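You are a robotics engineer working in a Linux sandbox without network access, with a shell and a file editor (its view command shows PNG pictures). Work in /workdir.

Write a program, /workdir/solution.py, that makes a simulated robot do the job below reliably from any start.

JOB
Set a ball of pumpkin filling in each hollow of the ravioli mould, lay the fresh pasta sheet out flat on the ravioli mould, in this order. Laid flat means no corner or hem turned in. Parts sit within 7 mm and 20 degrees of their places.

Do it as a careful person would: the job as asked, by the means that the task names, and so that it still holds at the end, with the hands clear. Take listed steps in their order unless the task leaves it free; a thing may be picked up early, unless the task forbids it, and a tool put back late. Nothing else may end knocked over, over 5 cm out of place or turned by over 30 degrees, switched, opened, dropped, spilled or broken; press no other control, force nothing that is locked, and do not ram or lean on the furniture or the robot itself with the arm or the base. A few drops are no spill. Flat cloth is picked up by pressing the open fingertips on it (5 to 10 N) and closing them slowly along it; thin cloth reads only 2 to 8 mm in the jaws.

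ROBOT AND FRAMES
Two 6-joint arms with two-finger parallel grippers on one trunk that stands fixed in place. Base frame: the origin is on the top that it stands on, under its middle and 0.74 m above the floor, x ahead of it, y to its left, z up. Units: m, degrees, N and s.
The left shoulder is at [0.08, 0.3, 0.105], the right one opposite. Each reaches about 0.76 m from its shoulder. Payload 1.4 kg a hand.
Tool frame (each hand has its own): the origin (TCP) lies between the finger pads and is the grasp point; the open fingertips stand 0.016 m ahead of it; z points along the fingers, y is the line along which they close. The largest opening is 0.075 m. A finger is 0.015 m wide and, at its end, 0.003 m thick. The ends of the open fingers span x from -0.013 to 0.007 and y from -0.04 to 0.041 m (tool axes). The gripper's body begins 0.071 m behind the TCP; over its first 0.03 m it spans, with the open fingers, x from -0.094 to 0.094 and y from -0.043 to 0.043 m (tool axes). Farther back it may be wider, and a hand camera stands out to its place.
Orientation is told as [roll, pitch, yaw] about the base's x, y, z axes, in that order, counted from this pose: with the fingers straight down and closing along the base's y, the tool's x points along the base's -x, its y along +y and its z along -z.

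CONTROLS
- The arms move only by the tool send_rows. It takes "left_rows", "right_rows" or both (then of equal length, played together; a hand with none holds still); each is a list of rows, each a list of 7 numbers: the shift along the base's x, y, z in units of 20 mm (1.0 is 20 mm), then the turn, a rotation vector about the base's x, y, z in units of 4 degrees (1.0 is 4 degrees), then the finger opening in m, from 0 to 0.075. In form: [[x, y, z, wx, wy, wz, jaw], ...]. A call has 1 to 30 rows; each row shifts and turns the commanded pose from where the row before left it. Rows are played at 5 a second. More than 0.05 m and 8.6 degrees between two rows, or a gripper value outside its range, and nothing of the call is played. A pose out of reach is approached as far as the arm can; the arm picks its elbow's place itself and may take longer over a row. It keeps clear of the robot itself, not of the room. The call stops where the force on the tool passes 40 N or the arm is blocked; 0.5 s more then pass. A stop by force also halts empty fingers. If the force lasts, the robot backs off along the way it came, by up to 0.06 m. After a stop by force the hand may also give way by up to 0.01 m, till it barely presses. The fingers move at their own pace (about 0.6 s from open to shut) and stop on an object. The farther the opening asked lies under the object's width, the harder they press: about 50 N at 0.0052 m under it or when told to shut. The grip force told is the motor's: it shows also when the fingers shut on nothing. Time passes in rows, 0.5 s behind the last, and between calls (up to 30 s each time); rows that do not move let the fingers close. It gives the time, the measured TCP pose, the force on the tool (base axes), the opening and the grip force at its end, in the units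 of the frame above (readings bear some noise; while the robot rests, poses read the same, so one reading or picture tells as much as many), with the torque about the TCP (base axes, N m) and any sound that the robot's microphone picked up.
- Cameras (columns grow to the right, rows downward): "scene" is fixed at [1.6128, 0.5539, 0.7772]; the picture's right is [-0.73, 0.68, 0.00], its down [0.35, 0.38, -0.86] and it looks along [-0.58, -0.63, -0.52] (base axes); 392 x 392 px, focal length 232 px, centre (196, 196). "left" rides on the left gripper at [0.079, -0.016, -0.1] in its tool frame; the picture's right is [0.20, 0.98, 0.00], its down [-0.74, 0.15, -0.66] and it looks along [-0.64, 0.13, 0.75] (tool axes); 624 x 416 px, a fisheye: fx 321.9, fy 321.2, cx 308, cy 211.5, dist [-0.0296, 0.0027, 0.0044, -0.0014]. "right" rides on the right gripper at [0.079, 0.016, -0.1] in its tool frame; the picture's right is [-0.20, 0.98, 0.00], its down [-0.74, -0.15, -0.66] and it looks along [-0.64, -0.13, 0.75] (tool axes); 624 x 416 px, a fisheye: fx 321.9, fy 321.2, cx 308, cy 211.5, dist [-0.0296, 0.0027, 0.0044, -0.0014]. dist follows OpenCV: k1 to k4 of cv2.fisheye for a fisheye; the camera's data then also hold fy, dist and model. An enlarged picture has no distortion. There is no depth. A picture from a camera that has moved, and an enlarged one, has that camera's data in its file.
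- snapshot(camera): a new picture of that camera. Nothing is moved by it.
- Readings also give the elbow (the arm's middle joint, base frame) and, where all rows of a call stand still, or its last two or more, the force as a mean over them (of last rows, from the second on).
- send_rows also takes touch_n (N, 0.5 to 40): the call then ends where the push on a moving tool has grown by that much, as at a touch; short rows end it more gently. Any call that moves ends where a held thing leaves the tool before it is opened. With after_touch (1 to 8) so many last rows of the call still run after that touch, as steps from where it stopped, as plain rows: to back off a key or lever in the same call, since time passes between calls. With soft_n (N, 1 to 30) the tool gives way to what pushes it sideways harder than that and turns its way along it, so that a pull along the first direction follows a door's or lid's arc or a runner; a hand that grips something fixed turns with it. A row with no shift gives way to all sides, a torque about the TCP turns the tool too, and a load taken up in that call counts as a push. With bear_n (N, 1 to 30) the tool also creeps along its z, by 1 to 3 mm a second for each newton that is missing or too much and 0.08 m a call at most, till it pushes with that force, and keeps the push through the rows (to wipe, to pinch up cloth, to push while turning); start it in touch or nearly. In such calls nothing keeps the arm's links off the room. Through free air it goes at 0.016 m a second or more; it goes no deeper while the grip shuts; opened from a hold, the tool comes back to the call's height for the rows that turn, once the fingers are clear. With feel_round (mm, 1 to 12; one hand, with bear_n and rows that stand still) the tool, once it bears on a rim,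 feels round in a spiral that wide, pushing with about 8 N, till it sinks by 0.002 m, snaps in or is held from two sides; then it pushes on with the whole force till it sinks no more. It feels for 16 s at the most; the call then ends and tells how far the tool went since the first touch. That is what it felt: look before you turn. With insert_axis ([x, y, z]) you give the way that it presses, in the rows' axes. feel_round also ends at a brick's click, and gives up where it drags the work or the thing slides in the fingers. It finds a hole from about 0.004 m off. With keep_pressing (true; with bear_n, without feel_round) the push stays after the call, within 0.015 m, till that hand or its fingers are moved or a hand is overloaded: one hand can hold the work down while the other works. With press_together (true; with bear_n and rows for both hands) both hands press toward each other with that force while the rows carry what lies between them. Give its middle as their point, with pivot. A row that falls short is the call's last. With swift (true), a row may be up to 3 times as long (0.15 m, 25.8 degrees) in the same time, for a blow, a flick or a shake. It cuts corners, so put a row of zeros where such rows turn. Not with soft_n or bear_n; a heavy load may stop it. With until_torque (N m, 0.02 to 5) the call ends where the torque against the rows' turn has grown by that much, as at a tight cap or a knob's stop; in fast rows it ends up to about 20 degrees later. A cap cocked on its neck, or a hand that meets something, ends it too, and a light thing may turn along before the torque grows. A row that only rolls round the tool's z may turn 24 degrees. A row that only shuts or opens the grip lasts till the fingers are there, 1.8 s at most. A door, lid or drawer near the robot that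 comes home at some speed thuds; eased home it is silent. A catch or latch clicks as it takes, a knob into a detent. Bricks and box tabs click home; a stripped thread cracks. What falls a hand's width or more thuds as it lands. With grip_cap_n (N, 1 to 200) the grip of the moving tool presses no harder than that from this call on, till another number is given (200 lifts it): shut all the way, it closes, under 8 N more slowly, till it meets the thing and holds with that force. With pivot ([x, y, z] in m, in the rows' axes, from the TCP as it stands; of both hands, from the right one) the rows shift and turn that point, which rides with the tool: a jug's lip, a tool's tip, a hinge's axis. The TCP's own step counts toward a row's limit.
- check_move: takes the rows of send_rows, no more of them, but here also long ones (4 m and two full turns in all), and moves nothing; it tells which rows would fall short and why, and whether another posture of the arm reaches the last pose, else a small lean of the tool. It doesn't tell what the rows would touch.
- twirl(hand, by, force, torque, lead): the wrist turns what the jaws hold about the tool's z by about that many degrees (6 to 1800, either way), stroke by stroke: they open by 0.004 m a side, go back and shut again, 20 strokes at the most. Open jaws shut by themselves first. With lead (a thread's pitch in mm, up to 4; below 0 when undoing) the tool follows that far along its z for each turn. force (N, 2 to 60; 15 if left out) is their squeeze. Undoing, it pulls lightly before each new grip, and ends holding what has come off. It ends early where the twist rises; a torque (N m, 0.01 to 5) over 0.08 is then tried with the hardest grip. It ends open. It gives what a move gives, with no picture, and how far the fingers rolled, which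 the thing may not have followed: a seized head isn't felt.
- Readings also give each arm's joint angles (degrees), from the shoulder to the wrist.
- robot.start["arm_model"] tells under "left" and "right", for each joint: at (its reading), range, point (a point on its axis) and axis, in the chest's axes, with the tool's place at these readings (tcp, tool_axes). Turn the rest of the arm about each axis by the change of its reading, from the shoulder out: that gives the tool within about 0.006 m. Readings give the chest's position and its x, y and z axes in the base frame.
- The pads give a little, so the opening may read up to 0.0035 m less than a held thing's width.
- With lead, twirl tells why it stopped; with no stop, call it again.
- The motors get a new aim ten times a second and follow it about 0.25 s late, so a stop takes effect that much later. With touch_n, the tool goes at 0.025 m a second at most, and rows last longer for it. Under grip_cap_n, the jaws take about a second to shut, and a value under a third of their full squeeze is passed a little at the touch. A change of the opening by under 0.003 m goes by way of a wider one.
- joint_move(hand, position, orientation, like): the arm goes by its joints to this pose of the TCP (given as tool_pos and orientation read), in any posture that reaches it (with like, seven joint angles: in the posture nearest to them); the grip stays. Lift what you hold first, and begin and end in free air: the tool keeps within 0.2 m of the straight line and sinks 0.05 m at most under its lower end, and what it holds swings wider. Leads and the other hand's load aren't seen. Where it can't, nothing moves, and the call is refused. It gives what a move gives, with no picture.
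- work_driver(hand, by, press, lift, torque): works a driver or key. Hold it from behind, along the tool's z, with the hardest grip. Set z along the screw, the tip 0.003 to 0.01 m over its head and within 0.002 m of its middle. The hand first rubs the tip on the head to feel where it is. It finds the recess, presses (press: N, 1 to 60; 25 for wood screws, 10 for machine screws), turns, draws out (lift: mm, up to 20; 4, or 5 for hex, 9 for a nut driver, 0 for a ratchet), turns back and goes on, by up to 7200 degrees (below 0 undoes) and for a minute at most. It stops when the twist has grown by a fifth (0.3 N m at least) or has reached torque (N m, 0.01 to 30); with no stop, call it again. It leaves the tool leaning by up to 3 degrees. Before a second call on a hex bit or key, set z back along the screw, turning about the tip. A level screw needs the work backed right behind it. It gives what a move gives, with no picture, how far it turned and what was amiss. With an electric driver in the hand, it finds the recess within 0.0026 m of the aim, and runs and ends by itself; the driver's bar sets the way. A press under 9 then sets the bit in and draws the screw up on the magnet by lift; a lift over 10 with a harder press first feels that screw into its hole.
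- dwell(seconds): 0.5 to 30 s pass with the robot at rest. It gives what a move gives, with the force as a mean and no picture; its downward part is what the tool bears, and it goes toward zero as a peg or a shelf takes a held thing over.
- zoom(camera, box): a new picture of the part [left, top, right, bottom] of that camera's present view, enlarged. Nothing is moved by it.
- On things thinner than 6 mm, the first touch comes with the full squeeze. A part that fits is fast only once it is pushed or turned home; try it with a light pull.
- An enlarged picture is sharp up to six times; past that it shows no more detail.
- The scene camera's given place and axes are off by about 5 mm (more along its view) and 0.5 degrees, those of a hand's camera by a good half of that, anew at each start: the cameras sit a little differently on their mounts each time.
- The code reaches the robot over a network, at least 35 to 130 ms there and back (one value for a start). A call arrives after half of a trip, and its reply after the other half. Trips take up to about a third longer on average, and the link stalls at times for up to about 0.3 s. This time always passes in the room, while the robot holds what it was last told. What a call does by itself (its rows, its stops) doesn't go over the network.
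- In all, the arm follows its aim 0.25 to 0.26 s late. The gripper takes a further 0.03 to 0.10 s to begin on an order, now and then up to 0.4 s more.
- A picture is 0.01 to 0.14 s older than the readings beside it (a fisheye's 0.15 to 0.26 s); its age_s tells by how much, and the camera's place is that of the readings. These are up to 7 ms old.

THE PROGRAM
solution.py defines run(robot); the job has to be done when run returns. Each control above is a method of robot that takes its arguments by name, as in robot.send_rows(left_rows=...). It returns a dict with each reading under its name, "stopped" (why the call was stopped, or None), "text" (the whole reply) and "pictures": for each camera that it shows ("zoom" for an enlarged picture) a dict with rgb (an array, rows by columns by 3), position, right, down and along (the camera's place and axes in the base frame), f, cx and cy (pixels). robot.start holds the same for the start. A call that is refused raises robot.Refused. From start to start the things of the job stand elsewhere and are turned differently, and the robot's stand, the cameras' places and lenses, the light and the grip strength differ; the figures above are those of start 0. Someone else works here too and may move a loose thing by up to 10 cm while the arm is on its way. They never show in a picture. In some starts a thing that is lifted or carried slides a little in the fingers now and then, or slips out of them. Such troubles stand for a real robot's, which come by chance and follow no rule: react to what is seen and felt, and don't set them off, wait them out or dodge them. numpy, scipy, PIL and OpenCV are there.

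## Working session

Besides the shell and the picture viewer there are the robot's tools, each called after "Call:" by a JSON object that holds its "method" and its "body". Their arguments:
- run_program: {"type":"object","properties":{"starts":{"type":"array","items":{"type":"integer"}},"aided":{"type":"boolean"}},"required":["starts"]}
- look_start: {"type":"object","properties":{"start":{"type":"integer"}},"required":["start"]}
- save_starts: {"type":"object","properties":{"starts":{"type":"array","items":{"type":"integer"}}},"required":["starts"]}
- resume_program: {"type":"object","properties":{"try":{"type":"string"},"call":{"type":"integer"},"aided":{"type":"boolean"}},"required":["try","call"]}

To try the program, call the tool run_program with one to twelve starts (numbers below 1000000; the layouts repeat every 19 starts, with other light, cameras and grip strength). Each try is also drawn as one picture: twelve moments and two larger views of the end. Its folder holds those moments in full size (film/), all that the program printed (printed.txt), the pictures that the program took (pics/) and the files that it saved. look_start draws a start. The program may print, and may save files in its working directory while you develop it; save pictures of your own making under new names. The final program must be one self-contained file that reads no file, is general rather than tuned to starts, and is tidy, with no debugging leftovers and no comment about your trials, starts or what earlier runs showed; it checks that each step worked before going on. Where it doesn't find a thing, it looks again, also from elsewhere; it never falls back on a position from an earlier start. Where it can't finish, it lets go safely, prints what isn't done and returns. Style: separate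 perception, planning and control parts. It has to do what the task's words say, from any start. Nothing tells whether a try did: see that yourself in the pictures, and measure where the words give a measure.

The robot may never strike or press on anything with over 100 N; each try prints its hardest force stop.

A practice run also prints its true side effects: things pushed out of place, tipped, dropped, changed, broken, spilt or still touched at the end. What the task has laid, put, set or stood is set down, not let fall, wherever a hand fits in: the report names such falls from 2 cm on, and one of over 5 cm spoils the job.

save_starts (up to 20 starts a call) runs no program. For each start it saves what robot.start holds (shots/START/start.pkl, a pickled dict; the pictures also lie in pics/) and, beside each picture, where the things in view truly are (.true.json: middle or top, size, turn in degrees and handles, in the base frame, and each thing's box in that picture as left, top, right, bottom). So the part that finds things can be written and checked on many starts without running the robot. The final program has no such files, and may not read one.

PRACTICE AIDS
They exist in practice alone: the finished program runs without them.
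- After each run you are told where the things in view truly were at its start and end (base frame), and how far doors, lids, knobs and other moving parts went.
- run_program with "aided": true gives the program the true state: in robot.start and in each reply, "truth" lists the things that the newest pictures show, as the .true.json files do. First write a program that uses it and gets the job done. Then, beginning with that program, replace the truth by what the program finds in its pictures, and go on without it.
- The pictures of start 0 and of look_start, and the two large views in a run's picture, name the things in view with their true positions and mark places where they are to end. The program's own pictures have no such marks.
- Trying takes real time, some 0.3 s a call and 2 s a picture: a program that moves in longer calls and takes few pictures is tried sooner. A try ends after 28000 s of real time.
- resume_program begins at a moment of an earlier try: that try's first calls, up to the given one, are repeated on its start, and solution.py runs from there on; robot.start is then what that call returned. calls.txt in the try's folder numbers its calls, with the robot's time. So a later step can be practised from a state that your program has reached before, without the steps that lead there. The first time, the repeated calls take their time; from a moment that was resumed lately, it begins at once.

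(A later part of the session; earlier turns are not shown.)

```bash
cd /workdir && cat src/m_plan.py src/b_view.py
```

```text
# =============================================================== PLANNING

class Kinematics:
    """What one arm can reach, from the robot's own model of it and the error learnt about that."""

    def __init__(self, model, chest):
        joints = [i for i, axis in enumerate(model['axis']) if np.linalg.norm(axis) > 0.5]
        self.zero = np.radians(model['at'])[joints]
        self.limits = np.radians(model['range'])[joints]
        self.points = np.array(model['point'])[joints] + chest
        self.axes = unit(np.array(model['axis'])[joints])
        self.tool = Pose(np.array(model['tcp']) + chest,
                         Rotation.from_matrix(np.array(model['tool_axes']).T).as_matrix())
        self.base = at_height(self.points[0], 0.0)
        self.error = np.zeros((2, 3))      # shift and turn from read to true, in axes that swing with the arm

    def azimuth(self, point):
        return heading(point - self.base)

    def radius(self, point):
        return flat_distance(point, self.base)

    def swing(self, point):
        return about_z(self.azimuth(point))

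    def true(self, read):
        return read.nudged((self.error @ self.swing(read.p).T).ravel())

    def read(self, true):
        return true.nudged(-(self.error @ self.swing(true.p).T).ravel())

    def forward(self, angles):
        """The tool's pose, and each joint's place and axis."""
        link, points, axes = Pose(np.zeros(3), np.eye(3)), [], []
        for point, axis, angle in zip(self.points, self.axes, angles - self.zero):
            points.append(link.world(point))
            axes.append(link.R @ axis)
            rotation = turn(axis * angle)
            link = Pose(link.world(point - rotation @ point), link.R @ rotation)
        return Pose(link.world(self.tool.p), link.R @ self.tool.R), np.array(points), np.array(axes)

    def reaches(self, pose, margin=4):
        """Whether joint angles that stay a margin inside their ranges give a tool pose."""
        pose = self.read(pose)
        low, high = self.limits[:, 0] + np.radians(margin), self.limits[:, 1] - np.radians(margin)
        angles = np.radians([self.azimuth(pose.p - 0.15 * pose.R[:, 2]) * self.axes[0, 2], 15, 100, 50, 90, 0])
        jaws = self.forward(angles)[0].R.T @ pose.R[:, 1]
        angles[5] = np.arctan2(-jaws[0], jaws[1]) * np.sign(self.axes[5] @ self.tool.R[:, 2])
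        for _ in range(20):
            angles = np.clip(angles, low, high)
            tool, points, axes = self.forward(angles)
            error = np.r_[pose.p - tool.p, 0.15 * turn_of(pose.R @ tool.R.T)]
            if np.linalg.norm(error) < 3e-4:
                return True
            jacobian = np.vstack([np.cross(axes, tool.p - points).T, 0.15 * axes.T])
            step = np.linalg.solve(jacobian.T @ jacobian + 1e-5 * np.eye(6), jacobian.T @ error)
            angles = angles + step * min(1, 0.4 / np.abs(step).max())
        return False

    def leaned(self, pose, margin=3):
        """The pose, leaned outwards about the fingertips as far as it takes to reach it; or None."""
        axis = -direction(self.azimuth(pose.p) + 90)
        for lean in range(0, 66, 3):
            candidate = tips_at(tips_of(pose), turn(axis * np.radians(lean)) @ pose.R)
            if self.reaches(candidate, margin):
                return candidate
        return None

    def line(self, start, goal, step):
        """Poses on the straight way from start to goal, leaned where they must be."""
        return [self.leaned(pose, 2) or pose for pose in straight(start, goal, step)[:-1]] + [goal]

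    def arc(self, start, goal, step):
        """Poses from start to goal that swing round the shoulder."""
        def polar(pose):
            azimuth = self.azimuth(pose.p)
            relative = about_z(-azimuth) @ pose.R @ FINGERS_DOWN
            return np.r_[azimuth, self.radius(pose.p), pose.p[2],
                         Rotation.from_matrix(relative).as_euler('xyz', degrees=True)]

        def pose_of(x):
            return Pose(self.base + x[1] * direction(x[0]) + x[2] * UP, attitude(x[3], x[4], x[5] + x[0]))

        first, last = polar(start), polar(goal)
        rough = [pose_of(x) for x in np.linspace(first, last, 9)]
        count = 8 * max(steps_between(a, b, step) for a, b in zip(rough, rough[1:]))
        between = [pose_of(x) for x in np.linspace(first, last, int(count) + 2)[1:-1]]
        return [self.leaned(pose, 2) or pose for pose in between] + [goal]

    def routes(self, start, goal, clearance, step):
        """Ways from start to goal that keep the TCP above a clearance, the shortest first."""
        def raised(pose, height, radius=0.0):
            point = at_height(pose.p, max(pose.p[2], height))
            point += direction(self.azimuth(point)) * max(0.0, radius - self.radius(point))
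            return self.leaned(Pose(point, pose.R), 2) or Pose(point, pose.R)

        if flat_distance(start.p, goal.p) < 0.012 and steps_between(start, goal, 1.0) < 3:
            yield self.line(start, goal, 0.02)
        for height, radius in ((clearance, 0.0), (clearance, 0.24), (0.13, 0.0), (0.17, 0.3)):
            stops = [raised(start, height), raised(start, height, radius),
                     raised(goal, height, radius), raised(goal, height)]
            path = self.line(start, stops[0], 0.02)
            for a, b in zip(stops, stops[1:]):
                path += self.arc(a, b, step)
            yield path + self.line(stops[-1], goal, 0.02)


def tips_of(pose):
    return pose.world([0.0, 0.0, FINGER_REACH])


def tips_at(point, axes):
    return Pose(point - FINGER_REACH * axes[:, 2], axes)


def steps_between(start, goal, step, turn_step=7.0):
    return max(np.linalg.norm(goal.p - start.p) / step,
               np.degrees(np.linalg.norm(turn_of(goal.R @ start.R.T))) / turn_step)


def straight(start, goal, step, turn_step=7.0):
    """Evenly spaced poses on the straight way from start to goal."""
    count = max(1, int(np.ceil(steps_between(start, goal, step, turn_step))))
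    change = np.r_[goal.p - start.p, turn_of(goal.R @ start.R.T)]
    return [start.nudged(change * i / count) for i in range(1, count + 1)]


def parking_pose(kinematics):
    azimuth = 70 * np.sign(kinematics.base[1])
    return Pose(kinematics.base + 0.27 * direction(azimuth) + 0.14 * UP, attitude(0, 0, azimuth))


def view_poses(kinematics, point, height, yaw=None):
    """Poses at a height from which the hand's camera looks at a point, facing a yaw if it can; best first."""
    azimuth = kinematics.azimuth(point)
    least = np.interp(kinematics.radius(point), [0.11, 0.2], [75, 0])
    yaws = [azimuth - np.sign(azimuth) * aside for aside in (least, min(least + 40, 95), -45, 90)]
    for yaw in yaws if yaw is None else [azimuth + wrap(yaw - azimuth, 180)] + yaws:
        for lean in range(0, 46, 3):
            axes = turn(-direction(azimuth + 90) * np.radians(lean)) @ attitude(0, 0, yaw)
            camera, sight = axes @ CAMERA, axes @ CLEAR_SIGHT
            place = at_height(point - camera - sight * (MOULD_TOP - height - camera[2]) / sight[2], height)
            place += direction(kinematics.azimuth(place)) * max(0.0, 0.14 - kinematics.radius(place))
            if kinematics.reaches(Pose(place, axes), 3):
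                yield Pose(place, axes)
                break


def pitches(preferred=0):
    """The hand's pitches, from the preferred one outwards; below zero the fingers point away from the camera."""
    return sorted(range(-36, 33, 4), key=lambda pitch: abs(pitch - preferred + 1))


def stances(kinematics, point, pitch):
    """Attitudes of one pitch, fingertips level, in which the arm can work at a point; the handiest first."""
    azimuth = kinematics.azimuth(point)
    stations = [at_height(point + 0.012 * direction(azimuth), z) for z in (0.085, 0.028)]
    for aside in (0, 30, -30, 60, -60, 90, -90):
        axes = attitude(0, pitch, azimuth - aside * np.sign(azimuth))
        if all(kinematics.reaches(Pose(station, axes)) for station in stations):
            yield axes
        elif aside == 0 and kinematics.radius(point) > 0.3:
            return
# ============================================================= PERCEPTION

class View:
    """A picture with the camera that took it."""

    def __init__(self, picture):
        self.rgb = cv2.GaussianBlur(picture['rgb'].astype(np.float32), (0, 0), 0.6)
        axes = np.array([picture['right'], picture['down'], picture['along']], float).T
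        self.camera = Pose(np.array(picture['position'], float), Rotation.from_matrix(axes).as_matrix())
        self.focal = np.array([picture['f'], picture.get('fy', picture['f'])], float)
        self.centre = np.array([picture['cx'], picture['cy']], float) - 0.5
        self.fisheye = tuple(picture['dist']) if picture.get('model') == 'fisheye' else None
        self.usable = np.ones(self.rgb.shape[:2], np.float32)

    def _bend(self, angle):
        k, square = self.fisheye, angle * angle
        return 1 + square * (k[0] + square * (k[1] + square * (k[2] + square * k[3])))

    def project(self, points):
        c = self.camera.local(points)
        if self.fisheye is None:
            scale = 1 / np.maximum(c[..., 2], 1e-6)
        else:
            radius = np.hypot(c[..., 0], c[..., 1]) + 1e-12
            angle = np.minimum(np.arctan2(radius, c[..., 2]), 1.4)
            scale = angle * self._bend(angle) / radius
        return self.centre + self.focal * c[..., :2] * scale[..., None]

    def rays(self, pixels):
        xy = (np.asarray(pixels, float) - self.centre) / self.focal
        if self.fisheye is None:
            z = np.ones(xy.shape[:-1])
        else:
            bent = np.linalg.norm(xy, axis=-1) + 1e-12
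            angle = bent
            for _ in range(4):
                angle = bent / self._bend(angle)
            z = bent / np.tan(angle)
        return unit(np.concatenate([xy, z[..., None]], -1)) @ self.camera.R.T

    def on_level(self, pixels, z):
        rays = self.rays(pixels)
        reach = (z - self.camera.p[2]) / np.minimum(rays[..., 2], -1e-3)
        return self.camera.p + rays * reach[..., None]

    def middle(self):
        """The point of the table in the middle of the picture."""
        return self.on_level(np.array(self.usable.shape[::-1]) / 2, 0.0)

    def read(self, pixels, image=None):
        """Values at a 2-D array of pixel places, and whether each can be used."""
        pixels = pixels.astype(np.float32)
        u, v = pixels[..., 0], pixels[..., 1]
        values = cv2.remap(self.rgb if image is None else image, u, v, cv2.INTER_LINEAR)
        return values, cv2.remap(self.usable, u, v, cv2.INTER_LINEAR) > 0.99

    def from_above(self, centre, half, z, cell):
        """The level z round a centre as a map: its points, colours and where it is seen."""
        steps = np.arange(-half, half + cell / 2, cell)
        x, y = np.meshgrid(centre[0] + steps, centre[1] + steps)
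        points = np.dstack([x, y, np.full_like(x, z)])
        return (points, *self.read(self.project(points)))

    def without(self, mask):
        """The same view with some pixels left out of use."""
        view = copy.copy(self)
        view.usable = self.usable * ~mask
        return view

    def raised(self, height):
        """The same view from a camera that is in truth so much higher."""
        view = copy.copy(self)
        view.camera = self.camera.shifted(height * UP)
        return view

    def covered_by(self, points):
        """The pixels inside the convex outline of some points."""
        mask = np.zeros(self.usable.shape, np.uint8)
        pixels = np.round(np.clip(self.project(points), -5000, 5000)).astype(np.int32)
        cv2.fillConvexPoly(mask, cv2.convexHull(pixels), 1)
        return mask > 0


def hand_view(picture, read_tool, tool, opening, mount):
    """A hand camera's view as from the true tool pose, its mount corrected and the fingers masked."""
    view = View(picture)
    view.camera = Pose(tool.world(read_tool.local(view.camera.p) + mount), tool.R @ read_tool.R.T @ view.camera.R)
    rows, columns = np.indices(view.usable.shape)
    view.usable[np.hypot(columns - view.centre[0], rows - view.centre[1]) > 335] = 0
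    sections = ((0.0175, 0.007, 0.005), (-0.02, 0.013, 0.013), (-0.058, 0.021, 0.027))
    for side in (-1, 1):
        finger = [[x, side * (opening / 2 + y), z] for z, width, thickness in sections
                  for x in (-width, width) for y in (-0.001, thickness)]
        view.usable[view.covered_by(tool.world(finger))] = 0
    view.usable[int(view.project(tool.world([0.02, 0.0, -0.056]))[1]):] = 0
    return view


def fingertip_pixel(view, expected):
    """The topmost point of the dark finger near a pixel, or None where its background is dark too."""
    u, v = np.round(expected).astype(int)
    fine = 4
    window = cv2.resize(view.rgb[v - 22:v + 26, u - 26:u + 27].max(-1), None, fx=fine, fy=fine,
                        interpolation=cv2.INTER_CUBIC)
    dark = np.percentile(window, 3)
    labels, _ = ndimage.label(window < (dark + np.median(window[:16 * fine])) / 2)
    sizes = np.bincount(labels[-1], minlength=2)
    rows, columns = np.nonzero(labels == 1 + sizes[1:].argmax())
    if len(rows) == 0 or rows.min() < 5 * fine:
        return None
    top = rows.min()
    tip = rows < top + 3 * fine
    column = window[:, int(columns[tip].mean())]
    behind, within = column[top - 5 * fine:top - 3 * fine].min(), column[min(top + 4 * fine, len(column) - 1)]
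    if behind < 2 * dark or within > 1.45 * dark or not 13 < tip.sum() / fine ** 2 < 23:
        return None
    return np.array([u - 26 + (columns[tip].mean() + 0.5) / fine - 0.5, v - 22 + top / fine - 0.5])


def mount_error(picture, tool, opening):
    """How far a hand camera is from its given place (tool axes), told by the open fingertips."""
    view = View(picture)
    tips = tool.world([(FINGERTIP + [0, opening / 2, 0]) * [1, side, 1] for side in (-1, 1)])
    seen = [fingertip_pixel(view, pixel) for pixel in view.project(tips)]
    if any(pixel is None for pixel in seen):
        return None
    fit = least_squares(lambda shift: (view.project(tips - tool.R @ shift) - seen).ravel(),
                        np.zeros(3), x_scale=0.001)
    return fit.x if np.abs(fit.fun).max() < 1.2 and np.linalg.norm(fit.x) < 0.02 else None


def find_edges(view, pixels, normals, reach, image=None):
    """Slide each pixel along its normal to the strongest edge within reach.

    With an image, an edge is a rise in it; without, any change of colour.
    Gives the new pixels and each edge's strength.
    """
    steps = np.arange(-reach - 1, reach + 1.25, 0.5)
    values, seen = view.read(pixels[:, None] + steps[None, :, None] * normals[:, None], image)
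    slope = values[:, 3:] - values[:, :-3]
    if image is None:
        slope = np.linalg.norm(slope, axis=-1) / (values[..., 0].max(1, keepdims=True) + 20)
    slope = np.where(seen[:, 3:] & seen[:, :-3], slope, np.nan)
    peak = 1 + np.nan_to_num(slope[:, 1:-1], nan=-1e6).argmax(1)
    before, top, after = (slope[np.arange(len(peak)), peak + k] for k in (-1, 0, 1))
    good = (top >= before) & (top >= after) & (seen.mean(1) > 0.6)
    fraction = np.nan_to_num(0.5 * (after - before) / (2 * top - before - after + 1e-6))
    offset = steps[peak] + 0.75 + 0.5 * np.clip(fraction, -1, 1)
    return pixels + offset[:, None] * normals, np.where(good, top, 0)


def rectangle_outline(half, spacing):
    """Points along a rectangle's sides, with their outward normals."""
    points, normals = [], []
    for axis in (0, 1):
        along = np.arange(spacing / 2, half[1 - axis] - 0.004, spacing)
        for sign in (-1, 1):
            for place in np.r_[-along[::-1], along]:
                point, normal = np.zeros(3), np.zeros(3)
                point[axis], point[1 - axis], normal[axis] = sign * half[axis], place, sign
                points.append(point)
                normals.append(normal)
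    return np.array(points), np.array(normals)


def image_normals(view, points, normals):
    """Pixels of level outline points, and the outline's outward normals in the picture."""
    pixels = view.project(points)
    tangents = unit(view.project(points + 0.001 * np.cross(UP, normals)) - pixels)
    across = tangents[:, ::-1] * [1, -1]
    outward = view.project(points + 0.001 * normals) - pixels
    return pixels, across * np.sign((across * outward).sum(1))[:, None]


def window_mean(values, seen, window):
    """Mean of the seen values in a window round each cell of a map, and the share that is seen."""
    kernel = (window / window.sum()).astype(np.float32)
    share = cv2.filter2D(seen.astype(np.float32), -1, kernel, borderType=cv2.BORDER_CONSTANT)
    total = cv2.filter2D(values * seen, -1, kernel, borderType=cv2.BORDER_CONSTANT)
    return total / np.maximum(share, 1e-3), share


def best_poses(scores, yaws, points, centre, half, least, count):
    """The level poses at the peaks of maps of scores, one map for each yaw; best first."""
    best, best_yaw = scores.max(0), yaws[scores.argmax(0)]
    best[np.abs(points - centre)[..., :2].max(-1) > half] = 0
    poses = []
    while len(poses) < count and best.max() >= least:
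        at = np.unravel_index(best.argmax(), best.shape)
        poses.append(Pose(points[at], about_z(best_yaw[at])))
        best[np.linalg.norm(points - points[at], axis=-1) < 0.025] = 0
    return poses
```

```bash
cd /workdir && cat src/c_ball.py src/d_mould.py src/f_cover.py
```

```text
# ------------------------------------------------------------------ balls

def filling_mask(view):
    red, green, blue = np.moveaxis(cv2.GaussianBlur(view.rgb, (0, 0), 0.8), -1, 0)
    orange = (blue < 0.56 * green) & (blue < 0.36 * red) & (green < 0.74 * red) & (red > 45)
    return ndimage.binary_opening(ndimage.binary_fill_holes(orange))


def ring_pixels(view, axis, angle, count=48):
    """Pixels on a cone round a line of sight, with their outward normals."""
    first = unit(np.cross(axis, view.camera.R[:, 0]))
    around = np.linspace(0, 2 * np.pi, count, endpoint=False)[:, None]
    spokes = np.cos(around) * first + np.sin(around) * np.cross(axis, first)
    pixels = view.project(view.camera.p + axis + np.tan(angle) * spokes)
    return pixels, unit(pixels - view.project(view.camera.p + axis))


def fit_cone(rays, axis, angle, pixel):
    """The axis and half angle of the cone on which most rays lie, and which do."""
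    def misses(x):
        return (np.arccos(np.clip(rays @ unit(turn(x[:3]) @ axis), -1, 1)) - x[3]) / pixel

    fit = least_squares(lambda x: np.r_[misses(x), x[:3] @ axis / pixel], np.r_[0, 0, 0, angle],
                        loss='cauchy', f_scale=0.8, x_scale=pixel)
    return turn(fit.x[:3]) @ axis, fit.x[3], np.abs(misses(fit.x)) < 1.3


@dataclass
class Ball:
    p: np.ndarray          # its middle, placed along the line of sight by its apparent size
    sight: np.ndarray      # that line's direction
    whole: float           # the share of its outline that was seen

    def on_level(self, z):
        return self.p + self.sight * (z - self.p[2]) / min(self.sight[2], -1e-3)


def find_balls(view):
    """Every round orange thing in a view, taken to be a ball."""
    labels, count = ndimage.label(filling_mask(view))
    pixel = 1 / view.focal[0]
    balls = []
    for index, box in enumerate(ndimage.find_objects(labels), 1):
        blob = np.pad(labels[box] == index, 1)
        if blob.sum() < 20:
            continue
        depth = ndimage.distance_transform_edt(blob)
        smallest = max(2.5, 0.55 * depth.max())
        while True:
            row, column = np.unravel_index(depth.argmax(), depth.shape)
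            radius = depth[row, column]
            if radius < smallest:
                break
            rows, columns = np.indices(depth.shape)
            depth[np.hypot(rows - row, columns - column) < 1.6 * radius] = 0
            axis = view.rays([box[1].start + column - 1, box[0].start + row - 1])
            ball = fit_ball(view, axis, (radius + 0.5) * pixel)
            if ball is not None and all(ball.sight @ other.sight < np.cos(radius * pixel) for other in balls):
                balls.append(ball)
    return balls


def fit_ball(view, axis, angle):
    pixel = 1 / view.focal[0]
    for reach in (max(3.0, 0.3 * angle / pixel), max(2.0, 0.12 * angle / pixel), 2.0):
        pixels, normals = ring_pixels(view, axis, angle)
        found, strength = find_edges(view, pixels, normals, round(reach))
        good = strength > 0.06
        if good.sum() < 12:
            return None
        axis, angle, inside = fit_cone(view.rays(found[good]), axis, angle, pixel)
        if not 2 * pixel < angle < 0.4:
            return None
    if inside.sum() < 14:
        return None
    return Ball(view.camera.p + axis * BALL_RADIUS / np.sin(angle), axis, inside.sum() / len(pixels))


def ball_near(view, point):
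    """The ball whose middle is expected near a point, or None."""
    towards = point - view.camera.p
    ball = fit_ball(view, unit(towards), BALL_RADIUS / np.linalg.norm(towards))
    return ball if ball is not None and np.linalg.norm(ball.p - point) < 0.014 else None

# ------------------------------------------------------------------ mould

def ring_mean(values, seen, inner, outer, cell):
    """Mean of the seen values in a ring round each cell of a map, and the share that is seen."""
    steps = np.arange(-int(outer / cell), int(outer / cell) + 1) * cell
    distance = np.hypot(*np.meshgrid(steps, steps))
    return window_mean(values, seen, (distance >= inner) & (distance <= outer))


def mould_guesses(view, centre, half, yaws, count):
    """Level poses at which a map shows six dark discs in a field of dough, best first."""
    cell = 0.003
    points, colours, seen = view.from_above(centre, half + 0.12, MOULD_TOP, cell)
    green, blue = colours[..., 1] + 10, colours[..., 2] + 10
    disc, disc_seen = ring_mean(green, seen, 0, 0.017, cell)
    ring, ring_seen = ring_mean(green, seen, 0.023, 0.029, cell)
    spread = np.sqrt(np.maximum(ring_mean(green ** 2, seen, 0.023, 0.029, cell)[0] - ring ** 2, 0))
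    yellow = 1 - ring_mean(blue, seen, 0.023, 0.029, cell)[0] / (ring + 1)
    hollow = np.clip((ring - disc - 0.7 * spread) / (ring + 1), -0.05, 0.2) * np.clip(yellow / 0.08 - 1.5, 0, 1)
    hollow = np.where((disc_seen > 0.35) & (ring_seen > 0.35), hollow, 0.02).astype(np.float32)
    hollow = cv2.GaussianBlur(cv2.dilate(hollow, np.ones((3, 3))), (0, 0), 1.0)

    def shifted(offset):
        move = np.float32([[1, 0, -offset[0] / cell], [0, 1, -offset[1] / cell]])
        return cv2.warpAffine(hollow, move, hollow.shape[::-1], borderValue=0.02)

    scores = np.array([sum(shifted(o) for o in HOLLOWS @ about_z(yaw).T) for yaw in yaws])
    return best_poses(scores, yaws, points, centre, half, 0.3, count)


def fit_mould(view, pose, tilt_spread):
    """Refine a mould's pose on the edges of its hollows and lining; gives it and its support."""
    spokes = np.array([direction(angle) for angle in range(0, 360, 12)])
    border, border_normals = rectangle_outline(LINING, 0.006)
    model = np.vstack([(HOLLOWS[:, None] + HOLLOW_RADIUS * spokes).reshape(-1, 3), border])
    outward = np.vstack([np.tile(spokes, (len(HOLLOWS), 1)), border_normals])
    parts = np.r_[np.repeat(np.arange(6), len(spokes)), 8 + border_normals @ [1, 2, 0]].astype(int)
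    rims = parts < 6
    scale = view.focal[0] / np.linalg.norm(pose.p - view.camera.p)
    around = cv2.dilate(view.rgb[..., 0], np.ones((9, 9)))
    around = cv2.GaussianBlur(around, (0, 0), 6) + 20
    light, grey = (view.rgb @ np.float32(mix) / around for mix in ((0.5, 0.5, 0), (-0.6, -0.4, 1)))
    for reach in (0.007, 0.005, 0.003, 0.002, 0.0015):
        pixels, normals = image_normals(view, pose.world(model), outward @ pose.R.T)
        reach = max(2, round(reach * scale))
        found, strength = np.zeros_like(pixels), np.zeros(len(pixels))
        found[rims], strength[rims] = find_edges(view, pixels[rims], normals[rims], reach, light)
        found[~rims], strength[~rims] = find_edges(view, pixels[~rims], normals[~rims], reach, grey)
        good = strength > 0.03
        if good.sum() < 40:
            return pose, 0.0

        def misses(step, start=pose):
            moved = start.nudged(step)
            edges = ((view.project(moved.world(model[good])) - found[good]) * normals[good]).sum(1)
            level = np.r_[moved.R[:2, 2] / np.radians(tilt_spread), (moved.p[2] - MOULD_TOP) / (0.005 * tilt_spread)]
            return np.r_[edges, np.tile(level, 4) / 2]

        fit = least_squares(misses, np.zeros(6), loss='soft_l1', f_scale=0.6, x_scale=[0.001] * 3 + [0.01] * 3)
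        pose = pose.nudged(fit.x)
    agrees = np.zeros(len(model), bool)
    agrees[good] = np.abs(fit.fun[:good.sum()]) < max(1.0, 0.0008 * scale)
    seen = view.read(pixels[None])[1][0]
    shares = [agrees[parts == part].sum() / (seen & (parts == part)).sum()
              for part in np.unique(parts) if (seen & (parts == part)).sum() >= 10]
    if len(shares) < 4:
        return pose, 0.0
    return pose, float(np.mean(shares) - 0.12 * sum(share < 0.25 for share in shares) - 0.015 * (10 - len(shares)))


def find_mould(view, centre, half, yaw=None, tilt_spread=3.0, least=0.55):
    """The pose of the middle of the mould's top, within half of a centre and near a yaw if given."""
    yaws = np.arange(0, 180, 4) if yaw is None else yaw + np.arange(-9, 10, 3)
    guesses = mould_guesses(view, centre, half, yaws, 1 if half < 0.03 else 5)
    bare = view.without(ndimage.binary_dilation(filling_mask(view), iterations=2))
    pose, support = max((fit_mould(bare, guess, tilt_spread) for guess in guesses),
                        key=lambda fit: fit[1], default=(None, 0))
    return pose if support > least else None


def filled_hollows(view, mould):
    """For each hollow, whether a ball is seen in it, and whether the hollow is in sight."""
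    tops = view.project(mould.world(HOLLOWS + [0, 0, 0.002]))
    filling = cv2.blur(filling_mask(view).astype(np.float32), (5, 5))
    covered, seen = (values[0] for values in view.read(tops[None], filling))
    return covered > 0.5, seen


# ------------------------------------------------- the sheet on the mould

LAID = np.array([0.0935, 0.0665])      # half sizes of the sheet as it lies over the balls


def hem_height(points):
    """How high the sheet's hems stand over the mould's top at points in its axes; the balls bear them up."""
    borne = np.interp(np.abs(points[..., 0]), [0.05, 0.09], [0.0065, 0.002])
    return borne - np.interp(outside(points, MOULD), [0.0, 0.015, 0.03, 0.045], [0.0, 0.004, 0.014, 0.028])


def cover_map(view, mould, cell):
    """A map, in the mould's axes, of where a sheet lies on or beside it: 1 for sheet, -1 for none, 0 if unknown.

    The sheet is of one colour with the lining, so before that only a bare ball tells anything.
    """
    steps = np.arange(-0.2, 0.2 + cell / 2, cell)
    cells = np.dstack([*np.meshgrid(steps, steps), np.zeros((len(steps),) * 2)])
    points = cells + hem_height(cells)[..., None] * UP
    pixels = view.project(mould.world(points))
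    dough, seen = view.read(pixels, dough_image(view))
    ball = view.read(pixels, filling_mask(view).astype(np.float32))[0] > 0.5
    eye = mould.local(view.camera.p)
    beyond = outside(eye + (points - eye) * eye[2] / (eye - points)[..., 2:], LINING)
    inner, outer = seen & (beyond < 0) & ~ball, seen & (beyond > 0.015) & (beyond < 0.05)
    if inner.sum() < 500 or outer.sum() < 500:
        return cells, np.zeros_like(dough)
    pasta = np.median(dough[inner])
    table = min(np.percentile(dough[outer], 60), pasta - 0.05)
    cover = np.clip((dough - (pasta + table) / 2) / (0.3 * (pasta - table)), -1, 1)
    return cells, (np.where(beyond > 0.0005, cover, -1.0 * ball) * seen).astype(np.float32)


def place_cover(cells, cover):
    """The pose of the sheet that agrees best with a cover map."""
    cell = cells[0, 1, 0] - cells[0, 0, 0]
    window = tuple(int(round(2 * half / cell)) | 1 for half in LAID)
    best = -np.inf, None
    for yaw in np.arange(-36, 36.1, 1.0):
        places = cells @ about_z(yaw).T
        pixels = ((places[..., :2] - cells[0, 0, :2]) / cell).astype(np.float32)
        turned = cv2.remap(cover, pixels[..., 0], pixels[..., 1], cv2.INTER_LINEAR)
        area = cv2.boxFilter(turned, -1, window, normalize=False, borderType=cv2.BORDER_CONSTANT) * cell ** 2
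        score = area - 0.008 * np.linalg.norm(places, axis=-1) - 4e-6 * abs(yaw)
        at = np.unravel_index(score.argmax(), score.shape)
        if score[at] > best[0]:
            best = score[at], Pose(places[at], about_z(yaw))
    return best[1]


def trace_hem(view, mould, sheet, normal):
    """How far a hem lies beyond its expected place, at its middle and per length along it; or None.

    The sheet is smooth, so the hem is the first edge that is met from within.
    """
    tangent, step = np.cross(UP, normal), 0.0005
    along = np.arange(-1, 1.01, 0.02) * (np.abs(tangent[:2]) @ LAID - 0.018)
    across = np.arange(-0.02, 0.012, step)
    points = sheet.world(along[:, None, None] * tangent + (across[:, None] + np.abs(normal[:2]) @ LAID) * normal)
    colours, seen = view.read(view.project(mould.world(points + hem_height(points)[..., None] * UP)))
    slope = np.linalg.norm(ndimage.gaussian_filter(np.log(colours + 8), (4, 1.2, 0), order=(0, 1, 0)), axis=-1)
    least = max(0.005, 3.5 * np.median(slope[:, :12]))
    peaks = (slope > least) & (slope >= ndimage.maximum_filter1d(slope, 5, axis=1))
    peaks[:, :8] = False
    good = peaks.any(1) & ndimage.binary_erosion(seen.all(1), iterations=8, border_value=1)
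    if good.mean() < 0.5:
        return None
    offsets = across[peaks.argmax(1)][good]
    fit = least_squares(lambda line: line[0] + line[1] * along[good] - offsets, [np.median(offsets), 0.0],
                        loss='soft_l1', f_scale=0.002, x_scale=[0.001, 0.01])
    return fit.x if np.median(np.abs(fit.fun)) < 0.0025 else None


def sheet_on_mould(view, mould):
    """The pose of the sheet in the mould's axes, and the area in which the picture speaks against it."""
    cell = 0.001
    cells, cover = cover_map(view, mould, cell)
    sheet = place_cover(cells, cover)
    beyond = outside(sheet.local(cells), LAID)
    amiss = (beyond < -0.003) & (cover < -0.5) | (beyond > 0.005) & (beyond < 0.03) & (cover > 0.5)
    near, tail = np.array([0.0, np.sign(mould.local(view.camera.p)[1]), 0.0]), np.array([-1.0, 0.0, 0.0])
    for normal in (near, tail):
        line = trace_hem(view, mould, sheet, normal)
        if line is not None:
            sheet = sheet.slid([*(sheet.R @ normal * line[0])[:2], -line[1] * (normal is near)])
    return sheet, amiss.sum() * cell ** 2
```

```bash
cd /workdir && cat dev/tail.py dev/build.sh dev/sum.sh dev/ld.py dev/sub.py dev/xs.py; ls runs | tail -30
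```

```text
# ---- development only
import pickle as _pk, traceback as _tb
np.set_printoptions(precision=1,suppress=True,linewidth=200)
_T=[0,0]
def debug(*a):
    with open('dbg.txt','a') as f: print(f'[{_T[0]} {_T[1]:.0f}s]',*a,file=f)
class _Proxy:
    def __init__(s,robot):
        s.r=robot;s.Refused=robot.Refused;s.start=dict(robot.start);s.log=[];s.last=s.start;s.truth=None
        if 'arm_model' not in s.start: s.start['arm_model']=_ARM
        if 'left_tool_pos' not in s.start:
            s.start.update(robot.dwell(seconds=0.5));s.last=s.start
        if 'scene' not in s.start.get('pictures',{}): s.start['pictures']=robot.snapshot(camera='scene')['pictures']
        for c in('left','right'):
            if c not in s.start['pictures']: s.start['pictures'].update(robot.snapshot(camera=c)['pictures'])
    def __getattr__(s,name):
        def call(**kw):
            r=getattr(s.r,name)(**kw);_T[0]+=1
            if 'time_s' in r:
                s.last=r;_T[1]=r['time_s']
                extra=[l for l in r['text'].split('\n') if not l.startswith(('left_','right_','time_s','chest','left joints','right joints','stops so far'))]
                if extra: debug('!',[e[:150] for e in extra],r['left_tool_pos'])
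            for k,p in r.get('pictures',{}).items():
                side=kw['camera'] if kw['camera']!='scene' else 'left'
                s.truth=r.get('truth')
                s.log.append(dict(tag=f"c{_T[0]} {_T[1]:.0f}s",cam=kw['camera'],pic=p,p=np.array(s.last[side+'_tool_pos']),R=attitude(*s.last[side+'_orientation']),w=s.last[side+'_gripper_width'],truth=r.get('truth')))
            return r
        return call
_run=globals().get('experiment') or run
def run(robot):
    p=_Proxy(robot)
    try: _run(p)
    except Exception as e:
        print('CRASH',repr(e),[(f.name,f.lineno) for f in _tb.extract_tb(e.__traceback__)][-5:]);raise SystemExit(1)
    finally:
        _pk.dump(p.log,open('log.pkl','wb'))
_ARM={'left': {'at': [0.23, 24.85, 0.0, 72.66, 82.2, 89.78, 0.48], 'range': [[-148.0, 173.0], [-88.0, 118.0], [0.0, 0.0], [2.0, 175.0], [-88.0, 88.0], [2.0, 178.0], [-118.0, 118.0]], 'point': [[0.06, 0.3, -0.0409], [0.08, 0.2999, 0.0], [0.08, 0.2999, 0.0], [0.1909, 0.2994, 0.2396], [0.4417, 0.2984, 0.2671], [0.4815, 0.2983, 0.1933], [0.4422, 0.2983, 0.1578]], 'axis': [[0.0, 0.0, -1.0], [0.004, 1.0, 0.0], [0.0, 0.0, 0.0], [0.004, 1.0, 0.0], [0.004, 1.0, 0.0], [1.0, -0.004, 0.0051], [-0.005, 0.0038, 1.0]], 'slides': [False, False, False, False, False, False, False], 'tcp': [0.3989, 0.2976, 0.0265], 'tool_axes': [[-1.0, -0.0043, -0.005], [-0.0043, 1.0, -0.0038], [0.005, -0.0038, -1.0]]}, 'right': {'at': [0.26, 24.9, 0.0, 72.73, 81.94, 89.71, 0.53], 'range': [[-148.0, 173.0], [-88.0, 118.0], [0.0, 0.0], [2.0, 175.0], [-88.0, 88.0], [2.0, 178.0], [-118.0, 118.0]], 'point': [[0.06, -0.3, -0.0409], [0.08, -0.2999, 0.0], [0.08, -0.2999, 0.0], [0.1911, -0.2994, 0.2395], [0.4419, -0.2982, 0.2664], [0.482, -0.2981, 0.1927], [0.4427, -0.2981, 0.1571]], 'axis': [[0.0, 0.0, 1.0],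 [-0.0046, 1.0, 0.0], [0.0, 0.0, 0.0], [-0.0046, 1.0, 0.0], [-0.0046, 1.0, 0.0], [-1.0, -0.0046, -0.0074], [0.0074, 0.0051, -1.0]], 'slides': [False, False, False, False, False, False, False], 'tcp': [0.3997, -0.2972, 0.0258], 'tool_axes': [[-1.0, 0.0047, -0.0074], [0.0047, 1.0, 0.0051], [0.0074, 0.0051, -1.0]]}}
def true_sheet(place,rel=False):
    robot=place.robot
    if robot.start.get('truth') is None: return ''
    T=robot.truth or []
    if rel: place.scene_view(place.mould.p,0.2);T=robot.truth or []
    for t in T:
        if t['name']=='ravioli mould' and 'centre' in t: _M[:]=[Pose(at_height(t['centre'],MOULD_TOP),about_z(t['yaw']))]
    fmt=lambda a: str((np.array(a)*1000).round().astype(int).tolist()).replace(' ','')
    out=''
    for x in T:
        if x['name']=='fresh pasta sheet':
            C=np.array(x['own_corners'])
            if rel:
                m=_M[0].facing(place.mould.yaw);out+=f"TRUE {fmt(m.local(np.array(x['centre'])))} {fmt(m.local(C))} {x['lies_open']} top {x['top_z']}"
            else: out+=f"TRUE {fmt(x['centre'])} {heading(C[0]+C[3]-C[1]-C[2]):.1f} hem {fmt((C[0]+C[3])/2)}"
        if x['name']=='pasta board' and not rel: out+=f" board {fmt(x['centre'][:2])} {x['yaw']}"
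    return out
_M=[]
def true_balls(place):
    T=place.robot.truth or [];ms=[t for t in T if t['name']=='ravioli mould' and 'centre' in t]
    if not ms: return ''
    m=Pose(at_height(ms[0]['centre'],MOULD_TOP),about_z(ms[0]['yaw']));o=[]
    for b in T:
        if b['name']!='pumpkin filling ball': continue
        d=m.local(np.array(b['centre']))-HOLLOWS;d=d[np.linalg.norm(d[:,:2],axis=1).argmin()]*1000
        if np.hypot(*d[:2])<25: o.append(f"{d[0]:.0f},{d[1]:.0f},z{d[2]+26:.0f},t{b.get('tilt')}")
    return ' '.join(o)
def keep(place,arm,*extra):
    e=[e for e in place.robot.log if e['cam']==arm.side][-1]
    e['extra']=[(x.p,x.R) if isinstance(x,Pose) else x for x in extra]
_look=Arm.last_view
def _last_view(self):
    e=[e for e in self.robot.log if e['cam']==self.side][-1]
    e['true']=(self.tool.p,self.tool.R);e['mount']=self.mount
    return _look(self)
Arm.last_view=_last_view
#!/bin/bash
cd /workdir; cat src/*.py $1 dev/tail.py > solution.py; python3 -c "import ast;ast.parse(open('solution.py').read())"; date
#!/bin/bash
for d in runs/$1_start*; do echo "== $d $(cat $d/printed.txt | head -2)"; grep -v -E "stops so far|rocks .0, -15|mould at entry|entry TRUE| put | survey | hem |nudged|inspect \[0 0 0 0 0 0\]|inspect \[1 1 1 1 1 1\]| lane | end " $d/dbg.txt | sed -E 's/ (-?[0-9]+,-?[0-9]+,z2[01],t[0-9] ?){6}$//; s/the commanded pose.*//; s/ +/ /g' | cut -c1-${2:-170}; done
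import sys,glob,pickle,time,json
sys.path.insert(0,'/workdir/dev')
exec(''.join(open(f).read() for f in sorted(glob.glob('/workdir/src/*.py'))))
from mont import mont
np.set_printoptions(precision=1,suppress=True,linewidth=200)
def truth_of(s):
    return json.load(open(f'/workdir/shots/{s%19}/pics/000_scene.true.json'))['things']
def th(T,n): return [t for t in T if t['name']==n]
def draw(im,view,P,col=(0,0,255),r=1):
    for u,v in view.project(np.array(P).reshape(-1,3)):
        if abs(u)<5000 and abs(v)<5000: cv2.circle(im,(int(round(u)),int(round(v))),r,col,-1)
def draw_mould(im,view,m):
    sp=np.array([direction(a) for a in range(0,360,30)])
    draw(im,view,m.world((HOLLOWS[:,None]+HOLLOW_RADIUS*sp).reshape(-1,3)));draw(im,view,m.world(rectangle_outline(LINING,0.012)[0]))
def debug(*a): pass
def hv(e,mt=np.zeros(3)):
    if e['cam']=='scene': return View(e['pic'])
    t=Pose(e['p'],e['R']);return hand_view(e['pic'],t,Pose(*e['true']) if 'true' in e else t,e['w'],e.get('mount',mt))
def load(run): return pickle.load(open(glob.glob(f'/workdir/runs/{run}*/log.pkl')[0] if not run[-1].isdigit() else f'/workdir/runs/{run}/log.pkl','rb'))
def tpose(t,z): return Pose(at_height(t['centre'],z),about_z(t['yaw']))
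def sub(f,a,b):
    f='/workdir/src/'+f if '/' not in f else f
    s=open(f).read();assert s.count(a)==1,(f,s.count(a),a);open(f,'w').write(s.replace(a,b))
def between(f,a,b,new):
    f='/workdir/src/'+f if '/' not in f else f
    s=open(f).read();i=s.index(a);j=s.index(b,i) if b else len(s);open(f,'w').write(s[:i]+new+s[j:])
def experiment(robot):
    place=Workplace(robot)
    place.search_mould()
    arm=place.arms[0];arm.jaw=FULL_OPENING
    place.survey_mould(arm)
    try: Covering(place).run()
    except (Unfinished, Interrupted) as reason: print('Not done:', reason)
    place.withdraw()
021_start5
021_start6
022_start6
023_start6
024_start6
025_start3
026_start3
027_start3
028_start3
029_start2
029_start5
030_start10
030_start2
030_start4
030_start6
030_start7
030_start8
031_start4
032_start8
033_start4
034_start8
035_start11
035_start12
035_start13
035_start14
035_start15
035_start16
035_start17
035_start18
035_start4
```

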